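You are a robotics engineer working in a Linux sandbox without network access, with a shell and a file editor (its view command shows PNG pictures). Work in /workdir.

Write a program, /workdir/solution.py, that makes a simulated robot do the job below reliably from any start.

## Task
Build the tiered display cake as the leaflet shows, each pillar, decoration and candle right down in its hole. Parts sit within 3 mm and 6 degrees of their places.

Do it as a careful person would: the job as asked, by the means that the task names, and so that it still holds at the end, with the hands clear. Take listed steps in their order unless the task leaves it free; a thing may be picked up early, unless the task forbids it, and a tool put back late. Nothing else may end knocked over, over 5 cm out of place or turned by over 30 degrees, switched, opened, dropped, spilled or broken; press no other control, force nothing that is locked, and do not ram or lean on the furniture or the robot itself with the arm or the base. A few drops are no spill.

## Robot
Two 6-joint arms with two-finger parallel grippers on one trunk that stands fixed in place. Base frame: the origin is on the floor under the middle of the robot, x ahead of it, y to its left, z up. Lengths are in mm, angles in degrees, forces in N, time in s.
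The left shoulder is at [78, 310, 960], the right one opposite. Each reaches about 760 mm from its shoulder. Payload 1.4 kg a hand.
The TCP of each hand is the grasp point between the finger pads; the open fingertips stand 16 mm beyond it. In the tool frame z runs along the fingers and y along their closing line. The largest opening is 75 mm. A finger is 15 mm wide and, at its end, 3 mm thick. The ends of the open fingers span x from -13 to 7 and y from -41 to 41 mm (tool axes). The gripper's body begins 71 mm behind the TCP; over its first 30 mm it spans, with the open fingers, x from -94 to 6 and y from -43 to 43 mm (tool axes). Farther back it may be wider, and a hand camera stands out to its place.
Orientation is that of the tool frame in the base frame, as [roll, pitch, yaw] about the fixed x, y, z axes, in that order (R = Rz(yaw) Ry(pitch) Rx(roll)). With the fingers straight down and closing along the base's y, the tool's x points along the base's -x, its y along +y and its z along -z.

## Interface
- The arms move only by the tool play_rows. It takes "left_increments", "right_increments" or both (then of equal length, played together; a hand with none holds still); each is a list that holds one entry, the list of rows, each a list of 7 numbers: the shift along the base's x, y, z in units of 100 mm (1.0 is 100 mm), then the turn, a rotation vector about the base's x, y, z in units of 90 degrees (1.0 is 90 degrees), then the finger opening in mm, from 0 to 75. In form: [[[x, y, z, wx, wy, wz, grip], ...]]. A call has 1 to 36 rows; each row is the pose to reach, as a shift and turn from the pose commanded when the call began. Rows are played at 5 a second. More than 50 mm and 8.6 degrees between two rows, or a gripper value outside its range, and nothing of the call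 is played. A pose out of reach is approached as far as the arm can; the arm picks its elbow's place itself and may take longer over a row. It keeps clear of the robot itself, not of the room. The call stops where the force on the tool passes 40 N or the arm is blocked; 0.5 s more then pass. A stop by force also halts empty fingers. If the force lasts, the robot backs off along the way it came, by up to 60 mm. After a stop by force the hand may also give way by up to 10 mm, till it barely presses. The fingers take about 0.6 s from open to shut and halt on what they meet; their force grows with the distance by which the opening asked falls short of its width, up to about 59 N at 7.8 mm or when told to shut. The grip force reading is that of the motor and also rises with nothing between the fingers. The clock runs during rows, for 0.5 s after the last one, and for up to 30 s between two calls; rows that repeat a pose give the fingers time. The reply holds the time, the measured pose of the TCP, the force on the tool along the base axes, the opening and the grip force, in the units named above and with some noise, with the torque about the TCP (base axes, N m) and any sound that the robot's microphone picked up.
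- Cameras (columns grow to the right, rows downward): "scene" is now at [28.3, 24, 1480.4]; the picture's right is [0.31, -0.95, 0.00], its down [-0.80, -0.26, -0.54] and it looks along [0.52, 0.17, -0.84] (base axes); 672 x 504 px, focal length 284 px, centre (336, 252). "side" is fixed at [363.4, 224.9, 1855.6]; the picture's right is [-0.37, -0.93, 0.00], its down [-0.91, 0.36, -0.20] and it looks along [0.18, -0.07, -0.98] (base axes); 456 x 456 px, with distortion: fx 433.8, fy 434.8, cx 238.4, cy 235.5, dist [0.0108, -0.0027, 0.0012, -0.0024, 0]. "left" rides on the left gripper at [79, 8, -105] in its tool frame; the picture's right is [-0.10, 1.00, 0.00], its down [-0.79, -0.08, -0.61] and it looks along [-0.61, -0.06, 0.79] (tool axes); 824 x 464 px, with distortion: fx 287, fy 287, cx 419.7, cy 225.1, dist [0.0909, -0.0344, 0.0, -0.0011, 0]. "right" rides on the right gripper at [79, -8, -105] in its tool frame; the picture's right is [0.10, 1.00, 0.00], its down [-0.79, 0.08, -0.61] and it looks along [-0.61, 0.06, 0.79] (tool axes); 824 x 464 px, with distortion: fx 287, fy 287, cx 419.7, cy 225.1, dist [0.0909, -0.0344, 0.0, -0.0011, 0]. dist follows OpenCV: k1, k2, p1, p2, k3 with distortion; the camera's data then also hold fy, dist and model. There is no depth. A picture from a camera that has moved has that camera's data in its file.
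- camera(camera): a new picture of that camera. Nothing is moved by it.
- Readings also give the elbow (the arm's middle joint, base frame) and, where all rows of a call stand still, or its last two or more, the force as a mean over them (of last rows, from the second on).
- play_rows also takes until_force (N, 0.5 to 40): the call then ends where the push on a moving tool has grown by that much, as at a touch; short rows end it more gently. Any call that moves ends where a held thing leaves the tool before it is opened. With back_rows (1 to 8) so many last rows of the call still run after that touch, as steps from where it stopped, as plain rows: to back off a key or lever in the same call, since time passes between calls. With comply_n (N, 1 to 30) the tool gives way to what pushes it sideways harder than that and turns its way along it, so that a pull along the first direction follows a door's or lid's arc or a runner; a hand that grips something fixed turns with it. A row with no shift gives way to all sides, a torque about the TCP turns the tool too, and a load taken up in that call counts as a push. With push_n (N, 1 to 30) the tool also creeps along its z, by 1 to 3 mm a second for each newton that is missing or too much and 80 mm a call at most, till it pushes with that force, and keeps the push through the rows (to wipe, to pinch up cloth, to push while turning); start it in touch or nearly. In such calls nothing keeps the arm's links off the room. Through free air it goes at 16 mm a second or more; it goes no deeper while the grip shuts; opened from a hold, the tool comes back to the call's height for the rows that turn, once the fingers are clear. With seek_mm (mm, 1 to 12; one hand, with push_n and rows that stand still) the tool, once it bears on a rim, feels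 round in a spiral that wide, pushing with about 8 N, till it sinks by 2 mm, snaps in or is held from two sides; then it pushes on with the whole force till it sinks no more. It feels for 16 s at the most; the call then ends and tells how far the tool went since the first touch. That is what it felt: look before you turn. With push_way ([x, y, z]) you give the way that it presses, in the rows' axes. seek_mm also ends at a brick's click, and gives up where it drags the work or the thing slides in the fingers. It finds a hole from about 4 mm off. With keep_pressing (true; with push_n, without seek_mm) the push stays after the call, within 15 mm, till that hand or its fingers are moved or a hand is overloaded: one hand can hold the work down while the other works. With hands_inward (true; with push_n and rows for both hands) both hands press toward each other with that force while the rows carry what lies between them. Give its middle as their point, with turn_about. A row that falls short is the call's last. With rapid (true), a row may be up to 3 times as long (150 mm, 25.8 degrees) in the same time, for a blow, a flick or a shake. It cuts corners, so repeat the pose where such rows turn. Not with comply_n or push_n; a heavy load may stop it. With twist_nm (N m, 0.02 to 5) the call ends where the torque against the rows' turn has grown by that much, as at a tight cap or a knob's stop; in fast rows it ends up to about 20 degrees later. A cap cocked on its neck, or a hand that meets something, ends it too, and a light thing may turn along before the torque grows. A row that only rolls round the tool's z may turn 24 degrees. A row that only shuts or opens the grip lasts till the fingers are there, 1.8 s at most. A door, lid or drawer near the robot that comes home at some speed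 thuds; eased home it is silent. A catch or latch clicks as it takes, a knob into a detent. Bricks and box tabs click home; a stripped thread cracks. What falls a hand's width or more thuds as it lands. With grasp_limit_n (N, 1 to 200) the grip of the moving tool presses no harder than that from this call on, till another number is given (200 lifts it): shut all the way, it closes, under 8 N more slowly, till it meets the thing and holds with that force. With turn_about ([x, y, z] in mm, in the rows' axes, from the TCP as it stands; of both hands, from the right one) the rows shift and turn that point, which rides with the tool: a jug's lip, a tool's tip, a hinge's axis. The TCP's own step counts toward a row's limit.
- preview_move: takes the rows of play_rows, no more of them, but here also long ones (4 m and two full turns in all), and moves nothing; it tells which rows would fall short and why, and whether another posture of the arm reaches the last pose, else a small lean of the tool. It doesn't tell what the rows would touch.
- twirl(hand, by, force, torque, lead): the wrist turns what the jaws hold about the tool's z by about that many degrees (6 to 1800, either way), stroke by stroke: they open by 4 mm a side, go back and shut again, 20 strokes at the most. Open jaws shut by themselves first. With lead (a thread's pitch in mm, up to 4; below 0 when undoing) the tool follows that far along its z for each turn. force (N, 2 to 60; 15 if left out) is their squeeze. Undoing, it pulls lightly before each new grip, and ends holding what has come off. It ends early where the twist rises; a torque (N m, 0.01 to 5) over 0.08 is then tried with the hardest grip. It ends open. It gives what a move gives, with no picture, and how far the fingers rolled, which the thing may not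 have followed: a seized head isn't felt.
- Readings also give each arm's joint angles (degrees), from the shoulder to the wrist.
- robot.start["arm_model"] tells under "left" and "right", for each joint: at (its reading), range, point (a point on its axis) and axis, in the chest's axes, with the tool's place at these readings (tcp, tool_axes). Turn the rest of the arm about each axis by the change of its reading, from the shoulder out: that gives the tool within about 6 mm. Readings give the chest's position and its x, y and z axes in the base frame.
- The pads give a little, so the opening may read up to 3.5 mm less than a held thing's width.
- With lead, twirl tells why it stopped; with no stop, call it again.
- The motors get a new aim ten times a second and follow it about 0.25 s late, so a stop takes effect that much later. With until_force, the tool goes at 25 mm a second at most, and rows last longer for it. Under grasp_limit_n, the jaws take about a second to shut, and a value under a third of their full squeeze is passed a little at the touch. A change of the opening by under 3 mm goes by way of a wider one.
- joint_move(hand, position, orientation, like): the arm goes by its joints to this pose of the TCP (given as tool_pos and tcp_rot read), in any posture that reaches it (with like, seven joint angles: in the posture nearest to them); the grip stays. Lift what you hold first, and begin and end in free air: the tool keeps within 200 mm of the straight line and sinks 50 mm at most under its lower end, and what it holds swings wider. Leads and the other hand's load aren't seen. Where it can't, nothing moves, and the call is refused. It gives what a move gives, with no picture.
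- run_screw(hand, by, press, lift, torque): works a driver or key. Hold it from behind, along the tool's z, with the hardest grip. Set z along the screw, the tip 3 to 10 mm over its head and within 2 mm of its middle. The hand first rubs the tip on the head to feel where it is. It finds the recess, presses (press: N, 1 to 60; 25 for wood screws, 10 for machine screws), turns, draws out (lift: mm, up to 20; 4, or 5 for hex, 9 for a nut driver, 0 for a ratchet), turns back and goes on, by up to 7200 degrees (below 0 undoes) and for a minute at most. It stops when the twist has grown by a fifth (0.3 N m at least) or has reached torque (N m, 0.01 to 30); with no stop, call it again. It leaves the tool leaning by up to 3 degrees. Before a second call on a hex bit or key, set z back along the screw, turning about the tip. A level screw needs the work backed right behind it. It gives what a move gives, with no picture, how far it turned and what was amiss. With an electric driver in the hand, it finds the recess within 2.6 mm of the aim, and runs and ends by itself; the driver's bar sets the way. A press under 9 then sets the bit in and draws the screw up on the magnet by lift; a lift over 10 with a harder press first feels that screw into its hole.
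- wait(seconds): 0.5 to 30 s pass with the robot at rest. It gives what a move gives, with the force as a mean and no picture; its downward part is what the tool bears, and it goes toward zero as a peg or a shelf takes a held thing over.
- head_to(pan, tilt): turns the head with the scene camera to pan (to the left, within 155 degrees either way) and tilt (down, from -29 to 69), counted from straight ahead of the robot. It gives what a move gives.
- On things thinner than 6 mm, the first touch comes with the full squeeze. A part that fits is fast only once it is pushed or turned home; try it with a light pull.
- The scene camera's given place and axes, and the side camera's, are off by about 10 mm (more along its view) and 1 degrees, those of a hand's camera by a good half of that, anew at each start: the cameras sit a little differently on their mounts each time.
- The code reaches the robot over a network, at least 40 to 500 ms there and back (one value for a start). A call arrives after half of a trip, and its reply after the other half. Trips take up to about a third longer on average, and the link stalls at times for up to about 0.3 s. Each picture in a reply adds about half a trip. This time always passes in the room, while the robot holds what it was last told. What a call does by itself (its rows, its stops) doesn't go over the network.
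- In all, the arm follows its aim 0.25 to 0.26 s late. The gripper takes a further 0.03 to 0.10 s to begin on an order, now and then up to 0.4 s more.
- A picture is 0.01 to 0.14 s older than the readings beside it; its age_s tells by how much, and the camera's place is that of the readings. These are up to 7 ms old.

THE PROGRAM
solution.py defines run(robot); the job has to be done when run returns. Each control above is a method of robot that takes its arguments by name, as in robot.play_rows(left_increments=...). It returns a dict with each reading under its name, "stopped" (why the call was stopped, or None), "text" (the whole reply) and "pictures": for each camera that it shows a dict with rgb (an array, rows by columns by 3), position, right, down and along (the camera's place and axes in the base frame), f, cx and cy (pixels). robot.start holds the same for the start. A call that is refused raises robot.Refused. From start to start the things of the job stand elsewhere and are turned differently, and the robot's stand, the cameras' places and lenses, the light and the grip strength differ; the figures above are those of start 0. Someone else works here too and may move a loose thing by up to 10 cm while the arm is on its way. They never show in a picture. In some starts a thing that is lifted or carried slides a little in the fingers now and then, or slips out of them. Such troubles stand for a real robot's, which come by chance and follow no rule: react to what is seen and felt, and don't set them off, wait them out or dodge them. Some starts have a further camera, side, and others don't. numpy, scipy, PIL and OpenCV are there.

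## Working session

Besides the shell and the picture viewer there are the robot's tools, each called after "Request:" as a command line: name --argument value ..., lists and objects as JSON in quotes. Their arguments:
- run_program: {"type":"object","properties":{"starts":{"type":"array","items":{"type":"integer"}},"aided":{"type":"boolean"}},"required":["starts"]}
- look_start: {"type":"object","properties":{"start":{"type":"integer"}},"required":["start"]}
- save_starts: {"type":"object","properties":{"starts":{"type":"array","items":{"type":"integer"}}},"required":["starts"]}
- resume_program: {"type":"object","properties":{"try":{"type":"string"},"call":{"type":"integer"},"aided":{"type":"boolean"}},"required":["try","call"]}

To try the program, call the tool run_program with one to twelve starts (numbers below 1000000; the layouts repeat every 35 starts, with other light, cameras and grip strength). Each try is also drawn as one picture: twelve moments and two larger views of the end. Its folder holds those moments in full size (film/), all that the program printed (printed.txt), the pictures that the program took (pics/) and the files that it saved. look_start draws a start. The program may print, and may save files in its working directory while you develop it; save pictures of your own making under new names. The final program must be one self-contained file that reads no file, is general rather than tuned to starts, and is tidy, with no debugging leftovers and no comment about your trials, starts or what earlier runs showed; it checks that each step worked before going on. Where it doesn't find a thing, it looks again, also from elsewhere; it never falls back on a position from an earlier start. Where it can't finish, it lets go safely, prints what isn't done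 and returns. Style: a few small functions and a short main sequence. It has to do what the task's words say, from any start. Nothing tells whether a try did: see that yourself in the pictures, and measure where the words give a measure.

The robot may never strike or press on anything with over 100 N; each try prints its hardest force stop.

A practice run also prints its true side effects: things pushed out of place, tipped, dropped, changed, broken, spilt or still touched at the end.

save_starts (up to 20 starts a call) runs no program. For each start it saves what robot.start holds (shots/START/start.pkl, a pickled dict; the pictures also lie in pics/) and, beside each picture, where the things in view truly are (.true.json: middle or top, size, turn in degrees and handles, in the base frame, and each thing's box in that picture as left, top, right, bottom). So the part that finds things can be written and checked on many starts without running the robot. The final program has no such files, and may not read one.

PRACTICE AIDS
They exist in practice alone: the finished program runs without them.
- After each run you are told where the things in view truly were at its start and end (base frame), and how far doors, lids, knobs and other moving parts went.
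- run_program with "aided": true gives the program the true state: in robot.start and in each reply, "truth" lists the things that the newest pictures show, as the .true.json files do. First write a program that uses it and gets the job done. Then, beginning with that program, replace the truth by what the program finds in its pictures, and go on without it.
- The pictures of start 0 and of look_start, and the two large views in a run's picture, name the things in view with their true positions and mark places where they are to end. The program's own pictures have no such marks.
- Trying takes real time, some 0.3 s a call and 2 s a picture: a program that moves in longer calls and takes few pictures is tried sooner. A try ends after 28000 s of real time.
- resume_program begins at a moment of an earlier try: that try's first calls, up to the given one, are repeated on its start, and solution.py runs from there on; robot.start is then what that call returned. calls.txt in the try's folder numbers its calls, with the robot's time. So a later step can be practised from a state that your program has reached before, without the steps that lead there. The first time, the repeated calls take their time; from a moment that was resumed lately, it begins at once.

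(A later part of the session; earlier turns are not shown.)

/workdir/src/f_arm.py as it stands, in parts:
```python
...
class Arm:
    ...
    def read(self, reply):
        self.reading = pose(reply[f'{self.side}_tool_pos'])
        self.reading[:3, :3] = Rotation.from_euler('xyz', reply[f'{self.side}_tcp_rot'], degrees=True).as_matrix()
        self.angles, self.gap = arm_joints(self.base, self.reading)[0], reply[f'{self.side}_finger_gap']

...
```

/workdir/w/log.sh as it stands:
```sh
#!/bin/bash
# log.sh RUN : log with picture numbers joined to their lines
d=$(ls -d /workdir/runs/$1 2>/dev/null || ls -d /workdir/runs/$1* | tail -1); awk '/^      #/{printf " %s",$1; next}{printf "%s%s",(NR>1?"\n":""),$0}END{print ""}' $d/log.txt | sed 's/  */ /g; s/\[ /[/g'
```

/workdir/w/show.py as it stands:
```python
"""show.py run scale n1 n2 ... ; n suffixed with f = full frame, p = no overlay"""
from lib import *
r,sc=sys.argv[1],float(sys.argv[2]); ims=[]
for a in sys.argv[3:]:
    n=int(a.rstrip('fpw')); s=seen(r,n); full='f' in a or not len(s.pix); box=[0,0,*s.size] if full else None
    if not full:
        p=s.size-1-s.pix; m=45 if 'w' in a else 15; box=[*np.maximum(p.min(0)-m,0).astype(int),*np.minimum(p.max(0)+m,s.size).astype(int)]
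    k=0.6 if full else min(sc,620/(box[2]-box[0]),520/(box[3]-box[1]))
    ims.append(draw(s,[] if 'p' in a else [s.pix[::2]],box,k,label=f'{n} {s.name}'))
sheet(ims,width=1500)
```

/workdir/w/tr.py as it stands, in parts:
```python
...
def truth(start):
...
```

```bash
cd /workdir/w; python3 - <<'E'
import glob
for d in sorted(glob.glob('/workdir/runs/034*')):
    L=open(d+'/truth.txt').read().splitlines(); prev={}; out=[]
    for l in L:
        c,cam,T=eval(l)
        for i,t in enumerate(T):
            if t['centre'][2]>815 and t['centre'][1]<300 and i>0:
                if prev.get(i,0)<4<=t['tilt'] or prev.get(i,0)>=4>t['tilt']: 
                    if abs(t['centre'][2]-{'cake candle':977,'candle holder':940,'sugar rose':821,'cake pillar':836}[t['name']])<3: out.append((c,t['name'][5:],i,t['tilt']))
                prev[i]=t['tilt'] if t['centre'][2]<985 else 0
    print(d[-2:],out,'END tilts',[t['tilt'] for t in T])
E
python3 show.py 034_start64 5 254w 255w 255wp 257wp 263wp; ./log.sh 034_start64 | grep "SEATED candle [01]\|CHECK candle call"
```

```text
60 [(498, 'e holder', 11, 3)] END tilts [0, 0, 0, 0, 0, 0, 0, 0, 0, 0, 0, 0, 0, 0, 0, 0]
61 [(474, 'e holder', 15, 0), (502, 'e holder', 11, 4), (506, 'e holder', 11, 0), (639, 'e holder', 11, 5), (642, 'e holder', 11, 0)] END tilts [0, 0, 0, 0, 0, 0, 0, 0, 0, 0, 0, 0, 0, 0, 0, 0]
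62 [(609, 'e holder', 3, 2), (646, 'e holder', 15, 10), (647, 'e holder', 15, 1), (651, 'e holder', 15, 8), (654, 'e holder', 15, 0)] END tilts [0, 0, 0, 0, 0, 0, 0, 0, 0, 0, 0, 0, 0, 0, 0, 0]
63 [(659, 'e holder', 15, 4), (662, 'e holder', 15, 0), (740, 'e holder', 7, 8), (743, 'e holder', 7, 0), (747, 'e holder', 7, 6), (750, 'e holder', 7, 0), (751, 'e holder', 7, 5), (754, 'e holder', 7, 0)] END tilts [0, 0, 0, 0, 0, 0, 0, 0, 0, 0, 0, 0, 0, 0, 0, 0]
64 [(487, 'e holder', 15, 2), (666, 'e holder', 11, 5), (669, 'e holder', 11, 0), (697, 'e holder', 7, 4), (697, 'candle', 8, 7), (698, 'e holder', 7, 3), (756, 'e holder', 3, 4), (757, 'e holder', 3, 0), (780, 'e holder', 3, 7), (781, 'e holder', 3, 0)] END tilts [0, 0, 0, 0, 0, 0, 0, 0, 10, 0, 0, 0, 0, 0, 0, 0]
68 [(495, 'e holder', 15, 2), (528, 'e holder', 3, 4), (532, 'e holder', 3, 0), (568, 'e holder', 11, 1), (632, 'e holder', 15, 4), (633, 'e holder', 15, 0), (658, 'e holder', 15, 4), (661, 'e holder', 15, 0), (662, 'e holder', 15, 8), (665, 'e holder', 15, 0), (693, 'e holder', 3, 8), (694, 'e holder', 3, 0), (803, 'e holder', 7, 6), (806, 'e holder', 7, 1), (807, 'e holder', 7, 6), (810, 'e holder', 7, 0)] END tilts [0, 0, 0, 0, 0, 0, 0, 0, 0, 0, 0, 0, 0, 0, 0, 0]
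70 [] END tilts [0, 0, 0, 0, 0, 0, 0, 0, 0, 0, 0, 0, 0, 0, 0, 0]
71 [(483, 'e holder', 15, 0), (510, 'e holder', 11, 2), (546, 'e holder', 7, 4), (550, 'e holder', 7, 0), (677, 'e holder', 7, 7), (680, 'e holder', 7, 1)] END tilts [0, 0, 0, 0, 0, 0, 0, 0, 0, 0, 0, 0, 0, 0, 0, 0]
SEATED candle 0.99 150 [0.3 0.0 -1.2 -0.1 -0.3 0.0]
CHECK candle call 631 sim 1740.60 real 1934 cpu 299
SEATED candle 0.95 169 [0.2 -0.2 -1.4 1.1 -0.2 -0.0]
CHECK candle call 672 sim 1855.20 real 2077 cpu 313
SEATED candle 0.97 146 [0.2 -0.6 -0.1 4.0 1.5 -0.0]
CHECK candle call 704 sim 1935.30 real 2183 cpu 328
SEATED candle 0.96 165 [0.3 -0.0 -1.0 -0.3 -0.0 0.0]
CHECK candle call 798 sim 2160.40 real 2604 cpu 360
```

View /workdir/w/a.png

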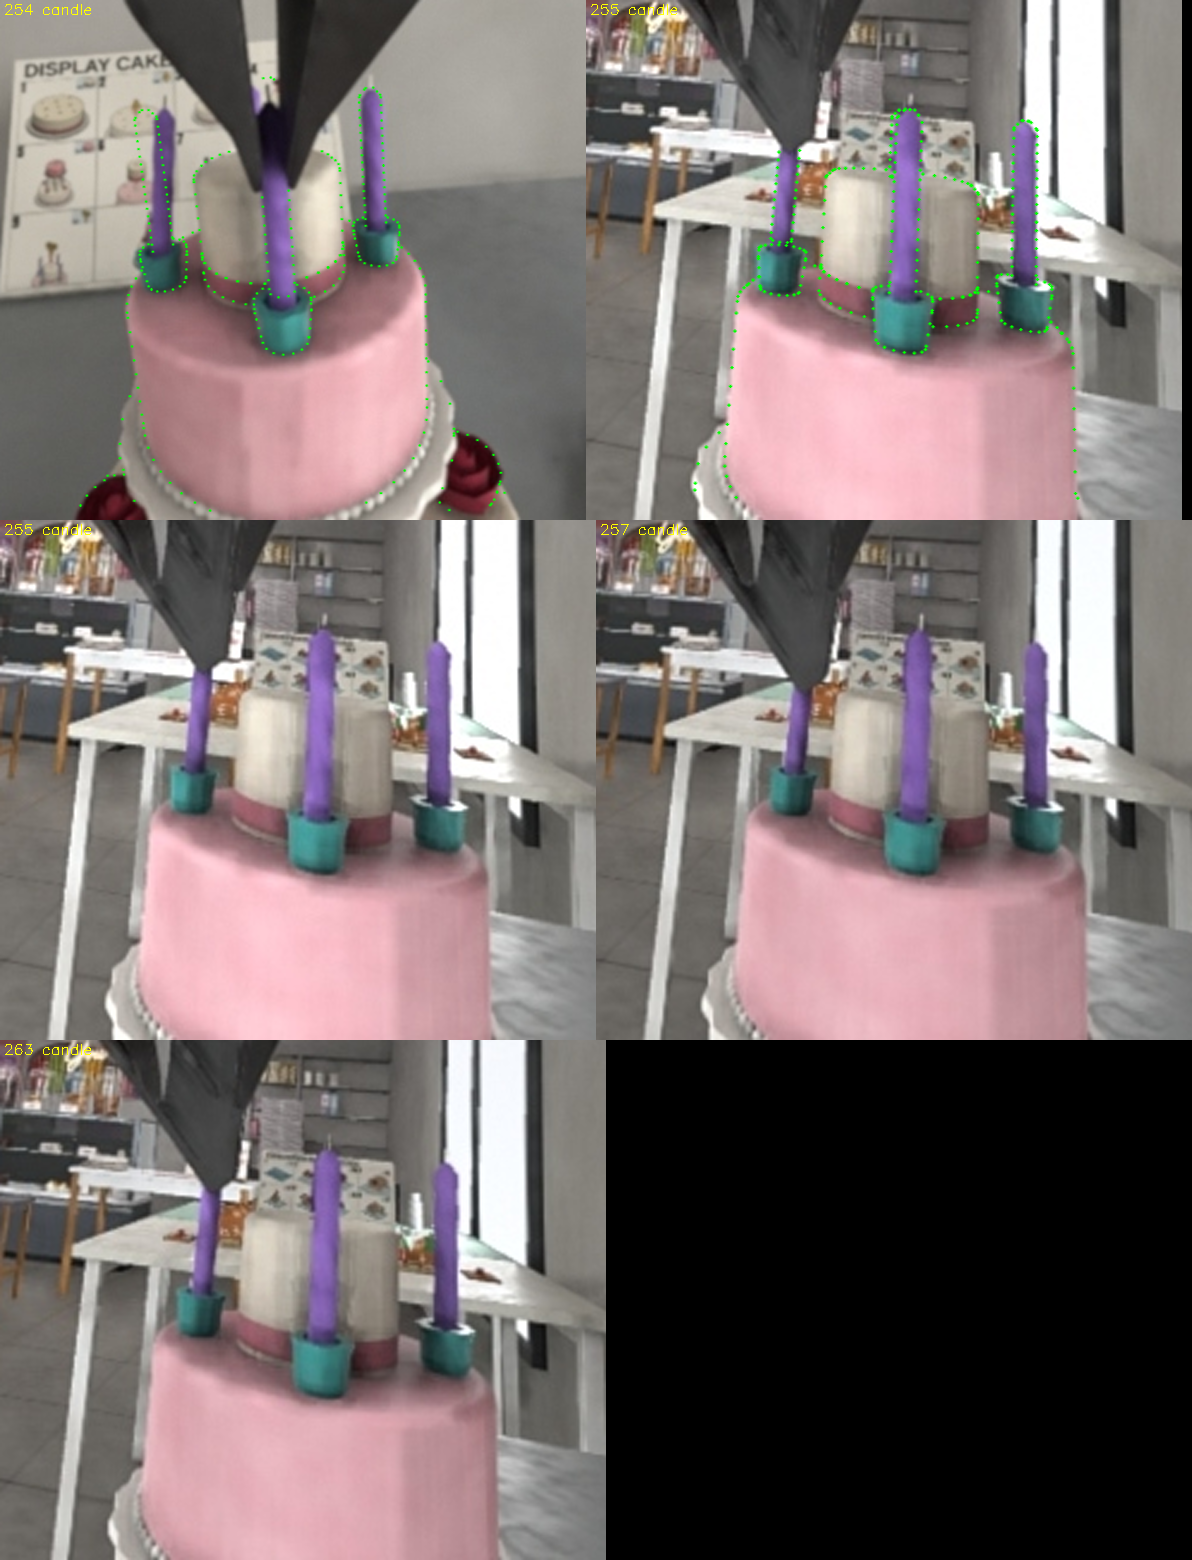

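```bash
cd /workdir; ls; ls src w; wc -l src/*.py w/dev.py; cat w/build.sh
```

```text
pics
runs
shots
solution.py
src
start0
w
src:
a_geometry.py
b_shapes.py
c_vision.py
d_hand.py
d_things.py
e_kinematics.py
e_room.py
f_arm.py
g_world.py
h_plan.py
i_pick.py
j_place.py
k_shift.py
l_recover.py
z_main.py

w:
a.png
aik.py
b.png
base.py
build.sh
c.png
cases.py
crop.py
dev.py
dry.py
ed.py
edge.pkl
edge.py
err.pkl
eyes.pkl
f1.txt
f2.txt
feas.py
feas2.py
feas3.py
feas4.py
fin.py
fing.pkl
fingers.py
geo.py
ins.sh
jo.pkl
jo_data.py
jo_fit.py
jo_fit2.py
jo_fit3.py
kin.py
kp.py
lay.pkl
lay.py
lib.py
log.sh
m.py
mont.py
old_turn.py
rackposes.pkl
rackposes2.pkl
reach.py
resume.sh
scene.pkl
scene.py
shares.py
show.py
side0.png
side1.png
side2.png
src_028
src_033
stat1.py
study.py
sum.sh
t.py
t2.py
t3.py
tierposes.pkl
tile.py
tr.py
x.py
x_bias.py
x_prev.py
x_stop.py
x_turn.py
zoom.py
   93 src/a_geometry.py
  154 src/b_shapes.py
  252 src/c_vision.py
   62 src/d_hand.py
  154 src/d_things.py
   42 src/e_kinematics.py
   29 src/e_room.py
  221 src/f_arm.py
  259 src/g_world.py
  127 src/h_plan.py
  101 src/i_pick.py
  196 src/j_place.py
   76 src/k_shift.py
   83 src/l_recover.py
   96 src/z_main.py
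   40 w/dev.py
 1985 total
#!/bin/bash
# build.sh [extra file]: solution = sources + dev helpers + extra
cd /workdir; cat src/[a-y]_*.py w/dev.py ${1:-src/z_main.py} > solution.py; python3 -m pyflakes solution.py 2>/dev/null | head; python3 -c "import ast;ast.parse(open('/workdir/solution.py').read())"
```

```bash
cd /workdir; cat src/a_geometry.py src/b_shapes.py
```

```text
from dataclasses import dataclass, field
from functools import lru_cache
from itertools import product

import cv2
import numpy as np
from scipy.linalg import block_diag
from scipy.optimize import least_squares
from scipy.spatial import ConvexHull
from scipy.spatial.transform import Rotation

# ---------------------------------------------------------------- geometry
# Poses are 4 x 4 matrices; lengths are in mm and angles in degrees.

UP = np.array([0.0, 0.0, 1.0])


def pose(place=(0, 0, 0), turn=(0, 0, 0)):
    """The pose with this origin and this rotation vector."""
    result = np.eye(4)
    result[:3, :3] = cv2.Rodrigues(np.radians(np.asarray(turn, float)))[0]
    result[:3, 3] = place
    return result


def upright(place, yaw=0.0):
    return pose(place, (0, 0, yaw))


def tool_pose(place, heading, lean):
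    """The fingers close level and lean from straight down toward the heading."""
    return upright(place, heading) @ pose(turn=(0, 180 - lean, 0))


def inverse(frame):
    return np.linalg.inv(frame)


def apply(frame, points):
    return np.asarray(points, float) @ frame[:3, :3].T + frame[:3, 3]


def origin(frame):
    return frame[:3, 3].copy()


def shifted(frame, by):
    result = frame.copy()
    result[:3, 3] += by
    return result


def nudged(frame, step):
    """The frame shifted by step[:3] and turned about its origin by step[3:]."""
    result = pose(turn=step[3:]) @ frame
    result[:3, 3] = frame[:3, 3] + step[:3]
    return result


def step_between(start, end):
    turn = Rotation.from_matrix(end[:3, :3] @ start[:3, :3].T).as_rotvec(degrees=True)
    return np.r_[origin(end) - origin(start), turn]


def unit(vectors):
    vectors = np.asarray(vectors, float)
    return vectors / np.maximum(np.linalg.norm(vectors, axis=-1, keepdims=True), 1e-9)


def length(vector):
    return float(np.linalg.norm(vector))


def bearing(vector):
    return float(np.degrees(np.arctan2(vector[1], vector[0])))


def yaw_of(frame):
    return bearing(frame[:3, 0])


def angle_between(a, b):
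    return float(np.degrees(np.arccos(np.clip(unit(a) @ unit(b), -1, 1))))


def wrapped(angle, period=360):
    return (angle + period / 2) % period - period / 2


def circle(count):
    angles = np.linspace(0, 2 * np.pi, count, endpoint=False)
    return np.c_[np.cos(angles), np.sin(angles), np.zeros(count)]


# ---------------------------------------------------------------- shapes
# A shape gives its outline as seen from an eye: rows of point, tangent, outward
# direction and colour. A colour is a mix of red, green and blue that is high inside.

DARK = (-0.4, -0.5, -0.2)
LIGHT = (0.3, 0.4, 0.3)
WHITE = (0.33, 0.34, 0.33)      # counts also where the background is brighter
GOLD = (0.15, 0.85, -1.0)
RED = (1.0, -2.0, 0.6)
GREEN = (-1.0, 1.0, -0.4)
TEAL = (-1.0, 0.6, 0.4)
PURPLE = (0.0, -1.0, 1.0)
PINK = (0.9, -1.6, 0.7)
WOOD = (1.2, 0.0, -1.4)


def outline_rows(points, tangents, outward, colour):
    return np.hstack(np.broadcast_arrays(points, tangents, outward, np.asarray(colour, float)))


class Ring:
    """A level circle drawn on a surface, such as the mouth of a hole."""

    def __init__(self, centre, radius, colour, outward=None, spacing=1.2):
        radial = circle(int(np.clip(2 * np.pi * radius / spacing, 20, 120)))
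        self.rows = outline_rows(np.add(centre, radius * radial), np.cross(UP, radial),
                                 radial if outward is None else outward, colour)

    def outline(self, eye):
        return self.rows


class Edges:
    """Straight edges, each given as (from, to, outward)."""

    def __init__(self, edges, colour, spacing=4.0):
        rows = []
        for start, end, outward in edges:
            along = np.subtract(end, start)
            count = max(1, int(length(along) / spacing))
            points = start + np.outer((np.arange(count) + 0.5) / count, along)
            rows.append(outline_rows(points, unit(along), outward, colour))
        self.rows = np.vstack(rows)

    def outline(self, eye):
        return self.rows


class Slab:
    """A polygon, given anticlockwise, that is drawn out between two heights."""

    def __init__(self, corners, low, high, colour, spacing):
        corners = np.c_[corners, np.zeros(len(corners))]
        ahead = np.roll(corners, -1, 0)
        self.rows = Edges([(a, b, np.cross(unit(b - a), UP)) for a, b in zip(corners, ahead)], colour, spacing).rows
        self.low, self.high = low, high

    def outline(self, eye):
        rows = self.rows.copy()
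        facing = ((eye - rows[:, :3]) * rows[:, 6:9]).sum(1) > 0
        rows[:, 2] = np.where(facing == (2 * eye[2] > self.low + self.high), self.low, self.high)
        return rows


class Lathe:
    """A solid of revolution, given from the bottom up as (height, radius)."""

    def __init__(self, profile, colour, spacing=1.5):
        self.z, self.r = np.array(profile, float).T
        self.colour = colour
        self.middle = UP * (self.z[0] + self.z[-1]) / 2
        self.bound = np.hypot(self.z - self.middle[2], self.r).max()
        rise, spread = np.diff(self.z), np.diff(self.r)
        normals = unit(np.c_[rise, -spread])
        flank = []
        for i in np.flatnonzero(rise > 0.2):
            count = max(1, round(np.hypot(rise[i], spread[i]) / spacing))
            for share in (np.arange(count) + 0.5) / count:
                flank.append((self.z[i] + share * rise[i], self.r[i] + share * spread[i], *normals[i]))
        self.flank = np.array(flank)
        corners = unit(np.vstack([(0, -1), normals]) + np.vstack([normals, (0, 1)]))
        rims = []
        for z, r, (out, up) in zip(self.z, self.r, corners):
            radial = circle(int(np.clip(2 * np.pi * r / spacing, 8, 120)))
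            rims.append(outline_rows(r * radial + z * UP, np.cross(UP, radial), out * radial + up * UP, colour or DARK))
        self.rims = np.vstack(rims)

    def outline(self, eye):
        if self.colour is None:
            return np.zeros((0, 12))
        z, r, out, up = self.flank.T
        cosine = (r * out - (eye[2] - z) * up) / (out * max(np.hypot(*eye[:2]), 1e-6))
        rows = [self.rims]
        for side in (-1, 1):
            angle = np.arctan2(eye[1], eye[0]) + side * np.arccos(np.clip(cosine, -1, 1))
            radial = np.c_[np.cos(angle), np.sin(angle), 0 * angle]
            normal = radial * out[:, None] + np.outer(up, UP)
            rows.append(outline_rows(radial * r[:, None] + np.outer(z, UP), np.cross(normal, np.cross(UP, radial)),
                                     normal, self.colour)[abs(cosine) < 1])
        rows = np.vstack(rows)
        return rows[~self.hides(eye, eye + 3 * (rows[:, :3] + 0.2 * rows[:, 6:9] - eye))]

    def hides(self, eye, points):
        """Whether the solid lies between the eye and each point."""
        keep = np.diff(self.z) > 1e-3
        z0, z1, r0, r1 = self.z[:-1][keep], self.z[1:][keep], self.r[:-1][keep], self.r[1:][keep]
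        way = points - eye
        climb = np.where(abs(way[:, 2:]) < 1e-6, 1e-6, way[:, 2:])
        ends = (z0 - eye[2]) / climb, (z1 - eye[2]) / climb
        first, last = np.maximum(np.minimum(*ends), 0), np.minimum(np.maximum(*ends), 1)
        slope = (r1 - r0) / (z1 - z0)
        radius, growth = r0 + slope * (eye[2] - z0), slope * climb
        a = (way[:, :2] ** 2).sum(1, keepdims=True) - growth ** 2
        b = (way[:, :2] @ eye[:2])[:, None] - radius * growth
        c = eye[:2] @ eye[:2] - radius ** 2
        nearest = np.clip(-b / np.where(a > 1e-9, a, 1e-9), first, last)
        gap = np.min([(a * t + 2 * b) * t + c for t in (first, nearest, last)], axis=0)
        return ((gap < 0) & (first < last)).any(1)


class Block:
    """A convex solid that hides what is behind it."""

    def __init__(self, corners):
        corners = np.array(corners, float)
        self.planes = ConvexHull(corners).equations
        self.middle = corners.mean(0)
        self.bound = np.linalg.norm(corners - self.middle, axis=1).max()

    def outline(self, eye):
        return np.zeros((0, 12))

    def hides(self, eye, points):
        height = self.planes[:, :3] @ eye + self.planes[:, 3]
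        climb = (points - eye) @ self.planes[:, :3].T
        crossing = -height / np.where(abs(climb) < 1e-9, 1e-9, climb)
        enter = np.where(climb < 0, crossing, 0).max(1)
        leave = np.where(climb >= 0, crossing, 1).min(1)
        return np.maximum(enter, 0) < np.minimum(leave, 1)


def box_corners(xs, ys, zs):
    return np.array([(x, y, z) for x in xs for y in ys for z in zs], float)


def placed(shapes, frame=np.eye(4)):
    """A model is a list of (shape, pose)."""
    return [(shape, frame) for shape in shapes]


def moved(model, frame):
    return [(shape, frame @ local) for shape, local in model]
```

```bash
cd /workdir; cat src/c_vision.py
```

```text
# ---------------------------------------------------------------- vision

def camera_pose(picture):
    """Where a picture's own data put its camera."""
    left, _, right = np.linalg.svd(np.array([picture[axis] for axis in ('right', 'down', 'along')]).T)
    frame = pose(picture['position'])
    frame[:3, :3] = left @ right
    return frame


class Shot:
    """A picture and the pose of its camera."""

    def __init__(self, picture, frame, balance=1.0):
        self.rgb = picture['rgb'].astype(np.float32) * np.float32(balance)
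        self.smooth = cv2.GaussianBlur(self.rgb, (0, 0), 0.7)
        self.frame = frame
        self.focal = np.array([picture['f'], picture.get('fy', picture['f'])])
        self.centre = np.array([picture['cx'], picture['cy']])
        self.dist = np.array(picture.get('dist', np.zeros(5)), float)
        self.size = np.array(self.rgb.shape[1::-1])

    @property
    def eye(self):
        return origin(self.frame)

    def project(self, points):
        local = (np.atleast_2d(points) - self.eye) @ self.frame[:3, :3]
        x, y = (local[:, :2] / np.maximum(local[:, 2:], 1e-3)).T
        k1, k2, p1, p2, _ = self.dist
        square = np.minimum(x * x + y * y, 3.2)
        scale = 1 + k1 * square + k2 * square ** 2
        bent = np.c_[x * scale + 2 * p1 * x * y + p2 * (square + 2 * x * x),
                     y * scale + p1 * (square + 2 * y * y) + 2 * p2 * x * y]
        return bent * self.focal + self.centre

    def rays(self, pixels):
        plain = (np.array(pixels, float).reshape(-1, 1, 2) - self.centre) / self.focal
        plain = cv2.undistortPoints(plain, np.eye(3), self.dist).reshape(-1, 2)
        return unit(np.c_[plain, np.ones(len(plain))] @ self.frame[:3, :3].T)

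    def on_level(self, pixels, height):
        rays = self.rays(pixels)
        return self.eye + rays * ((height - self.eye[2]) / np.minimum(rays[:, 2:], -1e-3))

    def shows(self, pixels, margin=3):
        return ((pixels > margin) & (pixels < self.size - 1 - margin)).all(-1)

    def colours(self, pixels):
        flat = np.ascontiguousarray(pixels, np.float32).reshape(len(pixels), -1, 2)
        found = cv2.remap(self.smooth, flat, None, cv2.INTER_LINEAR, borderMode=cv2.BORDER_REPLICATE)
        return found.reshape(*pixels.shape[:-1], 3)


def hidden(eye, points, model, owners=-1):
    """Which points lie behind a solid of the model, other than their own."""
    result, rays = np.zeros(len(points), bool), unit(points - eye)
    for index, (shape, frame) in enumerate(model):
        if hasattr(shape, 'hides'):
            middle = apply(frame, shape.middle) - eye
            near = (middle @ middle - (rays @ middle) ** 2 < shape.bound ** 2) & ~result & (owners != index)
            if near.any():
                back = inverse(frame)
                result[near] = shape.hides(apply(back, eye), apply(back, points[near]))
    return result


def visible_outline(shot, model, screens=()):
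    """Points on the model's visible outline, with their pixels, outward normals and colours."""
    rows, owners = [], []
    for index, (shape, frame) in enumerate(model):
        local = shape.outline(apply(inverse(frame), shot.eye))
        rows.append(np.c_[apply(frame, local[:, :3]), local[:, 3:6] @ frame[:3, :3].T,
                          local[:, 6:9] @ frame[:3, :3].T, local[:, 9:]])
        owners += [index] * len(local)
    rows, owners = np.vstack(rows), np.array(owners, int)
    inside = shot.shows(shot.project(rows[:, :3]), 5)
    rows, owners = rows[inside], owners[inside]
    probes = rows[:, :3] + 1.5 * unit(shot.eye - rows[:, :3])
    rows = rows[~hidden(shot.eye, probes, [*model, *screens], owners)]
    points = rows[:, :3]
    pixels = shot.project(points)
    tangents = unit(shot.project(points + 0.1 * rows[:, 3:6]) - pixels)
    normals = np.c_[tangents[:, 1], -tangents[:, 0]]
    normals *= np.sign(((shot.project(points + 0.1 * rows[:, 6:9]) - pixels) * normals).sum(1, keepdims=True))
    return points, pixels, normals, rows[:, 9:]


def edge_profiles(shot, pixels, normals, colours, offsets):
    """How sharply each point's colour falls off, at these offsets along its normal."""
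    spots = pixels[:, None] + offsets[None, :, None] * normals[:, None]
    fall = shot.colours(spots - normals[:, None]) - shot.colours(spots + normals[:, None])
    fall = np.einsum('nkc,nc->nk', fall, colours)
    return np.where((colours == WHITE).all(1)[:, None], np.maximum(fall, -fall / 2), fall)


def find_edges(shot, pixels, normals, colours, reach):
    """The offset and strength of the best edge near each outline point."""
    offsets = np.arange(-reach, reach + 0.1, 0.5)
    fall = edge_profiles(shot, pixels, normals, colours, offsets)
    peaks = (fall[:, 1:-1] >= fall[:, :-2]) & (fall[:, 1:-1] > fall[:, 2:])
    score = peaks * fall[:, 1:-1] * np.exp(-0.7 * (offsets[1:-1] / reach) ** 2)
    best, row = score.argmax(1) + 1, np.arange(len(fall))
    before, at, after = fall[row, best - 1], fall[row, best], fall[row, best + 1]
    finer = np.clip(0.5 * (before - after) / np.minimum(before - 2 * at + after, -1e-6), -1, 1)
    return offsets[best] + 0.5 * finer, np.where(score.max(1) > 0, at, 0)


def best_shift(shot, pixels, normals, colours, reach):
    """The shift in the picture that lays most of an outline on edges of its colour."""
    pick = np.linspace(0, len(pixels) - 1, min(len(pixels), 260)).astype(int)
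    pixels, normals, colours = pixels[pick], normals[pick], colours[pick]
    centre = np.zeros(2)
    for span, stride in ((reach, 3.0), (3, 1.0)):
        line = np.arange(-span, span + 0.1, stride)
        shifts = centre + np.stack(np.meshgrid(line, line), -1).reshape(-1, 2)
        spots, across = pixels[:, None] + shifts[None], normals[:, None] * (stride + 0.5)
        fall = np.einsum('nkc,nc->nk', shot.colours(spots - across) - shot.colours(spots + across), colours)
        centre = shifts[np.clip(fall, -8, 30).sum(0).argmax()]
    return centre


def pixel_jacobian(shot, points, pixels, frame):
    """How the pixels move with each of the six parts of a nudge of the frame."""
    motions = [np.broadcast_to(axis, points.shape) for axis in np.eye(3)]
    motions += [np.radians(np.cross(axis, points - origin(frame))) for axis in np.eye(3)]
    return np.stack([(shot.project(points + 0.01 * motion) - pixels) / 0.01 for motion in motions], -1)


def spread(place, tilt, yaw):
    """The covariance of a guessed pose."""
    return np.diag(np.r_[np.broadcast_to(place, 3), tilt, tilt, yaw].astype(float) ** 2)


def carried(doubt, pivot, frame):
    """A covariance given at a pivot, as it tells on a frame that rides with it."""
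    lever = np.eye(6)
    lever[:3, 3:] = np.radians(np.cross(np.eye(3), origin(frame) - origin(pivot))).T
    return lever @ doubt @ lever.T


@dataclass
class Fit:
    frame: np.ndarray
    share: float        # of the visible outline that lies on edges
    count: int          # of the outline's visible points

    @property
    def worth(self):
        return self.share * min(1, self.count / 60)


def slide_onto(shot, model, frame, doubt, screens, reach):
    """The pose near this one that a shift of the whole outline in the picture suggests."""
    points, pixels, normals, colours = visible_outline(shot, moved(model, frame), screens)
    if len(points) < 12:
        return frame
    mean = pixel_jacobian(shot, points, pixels, frame).mean(0)
    gain = doubt @ mean.T @ np.linalg.inv(mean @ doubt @ mean.T + np.eye(2))
    return nudged(frame, gain @ best_shift(shot, pixels, normals, colours, reach))


class Evidence:
    """A model's visible outline, set against the nearest edges in a picture."""

    def __init__(self, shot, model, screens, reach):
        self.shot = shot
        self.points, self.pixels, self.normals, colours = visible_outline(shot, model, screens)
        self.offsets, self.strength = np.zeros((2, len(self.points)))
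        if len(self.points):
            self.offsets, self.strength = find_edges(shot, self.pixels, self.normals, colours, reach)

    def jacobian(self, frame):
        """How the outline moves across itself with each of the six parts of a nudge of a frame."""
        return np.einsum('nik,ni->nk', pixel_jacobian(self.shot, self.points, self.pixels, frame), self.normals)

    def matches(self):
        pixels_per_mm = self.shot.focal[0] / ((self.points - self.shot.eye) @ self.shot.frame[:3, 2])
        return (self.strength > 5) & (abs(self.offsets) < np.maximum(1.3, 0.8 * pixels_per_mm))


def robust_step(evidence, jacobian, prior, back, reach):
    """The step that best lays the outlines on their edges, against the pull back to the guess."""
    offsets = np.concatenate([item.offsets for item in evidence])
    trust = np.clip((np.concatenate([item.strength for item in evidence]) - 3) / 12, 0, 1)
    step = np.zeros(len(prior))
    for scale in (reach / 2, reach / 3, reach / 4, reach / 4):
        weights = trust / (1 + ((offsets - jacobian @ step) / scale) ** 2) ** 2 / (2 + 2 * scale ** 2)
        step = np.linalg.solve(prior + jacobian.T @ (jacobian * weights[:, None]),
                               prior @ back + jacobian.T @ (weights * offsets))
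    return step


def fit(shot, model, guess, doubt, screens=(), search=0, reaches=(10, 7, 5, 3.5, 2.5, 2.5), start=None):
    """Moves a model from its guessed pose till its outline lies on the picture's edges."""
    frame = guess if start is None else start
    if search:
        frame = slide_onto(shot, model, frame, doubt, screens, search)
    for reach in reaches:
        seen = Evidence(shot, moved(model, frame), screens, reach)
        if len(seen.points) < 12:
            return Fit(guess, 0.0, 0)
        step = robust_step([seen], seen.jacobian(frame), np.linalg.inv(doubt), step_between(frame, guess), reach)
        frame = nudged(frame, step)
    return Fit(frame, seen.matches().mean(), len(seen.points))


def fit_widely(shot, model, guess, doubt, screens, search):
    """The best of several fits, begun at the guess and at poses strewn round it."""
    best, chance = fit(shot, model, guess, doubt, screens, search=15), np.random.default_rng(0)
    for attempt in range(6):
        if best.share > (0.8 if attempt < 3 else 0.6):
            break
        strewn = chance.multivariate_normal(np.zeros(6), doubt) * min(attempt, 0.75)
        start = nudged(best.frame if best.share > 0.4 else guess, strewn)
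        found = fit(shot, model, guess, doubt, screens, search, (18, 14, 10, 7, 5, 3.5, 2.5, 2.5), start)
        if found.worth > best.worth + 0.01:
            best = found
    return best


def fit_turn(shot, model, frame, doubt, screens, span):
    """Fits a nearly round model anew, from the turn at which most of its outline lies on edges."""
    def score(turned):
        _, pixels, normals, colours = visible_outline(shot, moved(model, turned), screens)
        return find_edges(shot, pixels, normals, colours, 2)[1].clip(0, 25).mean() if len(pixels) else 0
    best = max((frame @ upright((0, 0, 0), turn) for turn in np.arange(-span, span + 1, 2.5)), key=score)
    return fit(shot, model, best, doubt, screens, reaches=(5, 3.5, 2.5, 2.5))


def best_in_tile(shot, model, frame, side, stride):
    """The score and pose of the best level shift of a model within a square round a pose."""
    points, _, normals, colours = visible_outline(shot, moved(model, frame))
    if len(points) < 30:
        return 0.0, frame
    pick = np.linspace(0, len(points) - 1, min(len(points), 120)).astype(int)
    line = np.arange(-side / 2, side / 2, stride)
    shifts = box_corners(line, line, [0])
    spots = shot.project((points[pick, None] + shifts).reshape(-1, 3)).reshape(len(pick), -1, 2)
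    across = normals[pick, None] * max(1.2, 0.6 * stride * shot.focal[0] / length(origin(frame) - shot.eye))
    fall = np.einsum('nkc,nc->nk', shot.colours(spots - across) - shot.colours(spots + across), colours[pick])
    scores = (np.clip(fall, -8, 24) * shot.shows(spots)).mean(0)
    return scores.max(), shifted(frame, shifts[scores.argmax()])


def search(shot, model, frames, doubt, screens=(), side=160, stride=5):
    """The best fit of a model in the squares round these poses."""
    tiles = sorted((best_in_tile(shot, model, frame, side, stride) for frame in frames), key=lambda tile: -tile[0])
    fits = [fit(shot, model, frame, doubt, screens, reaches=(5, 4, 3, 2.5, 2)) for _, frame in tiles[:5]]
    return max(fits, key=lambda found: found.worth)
```

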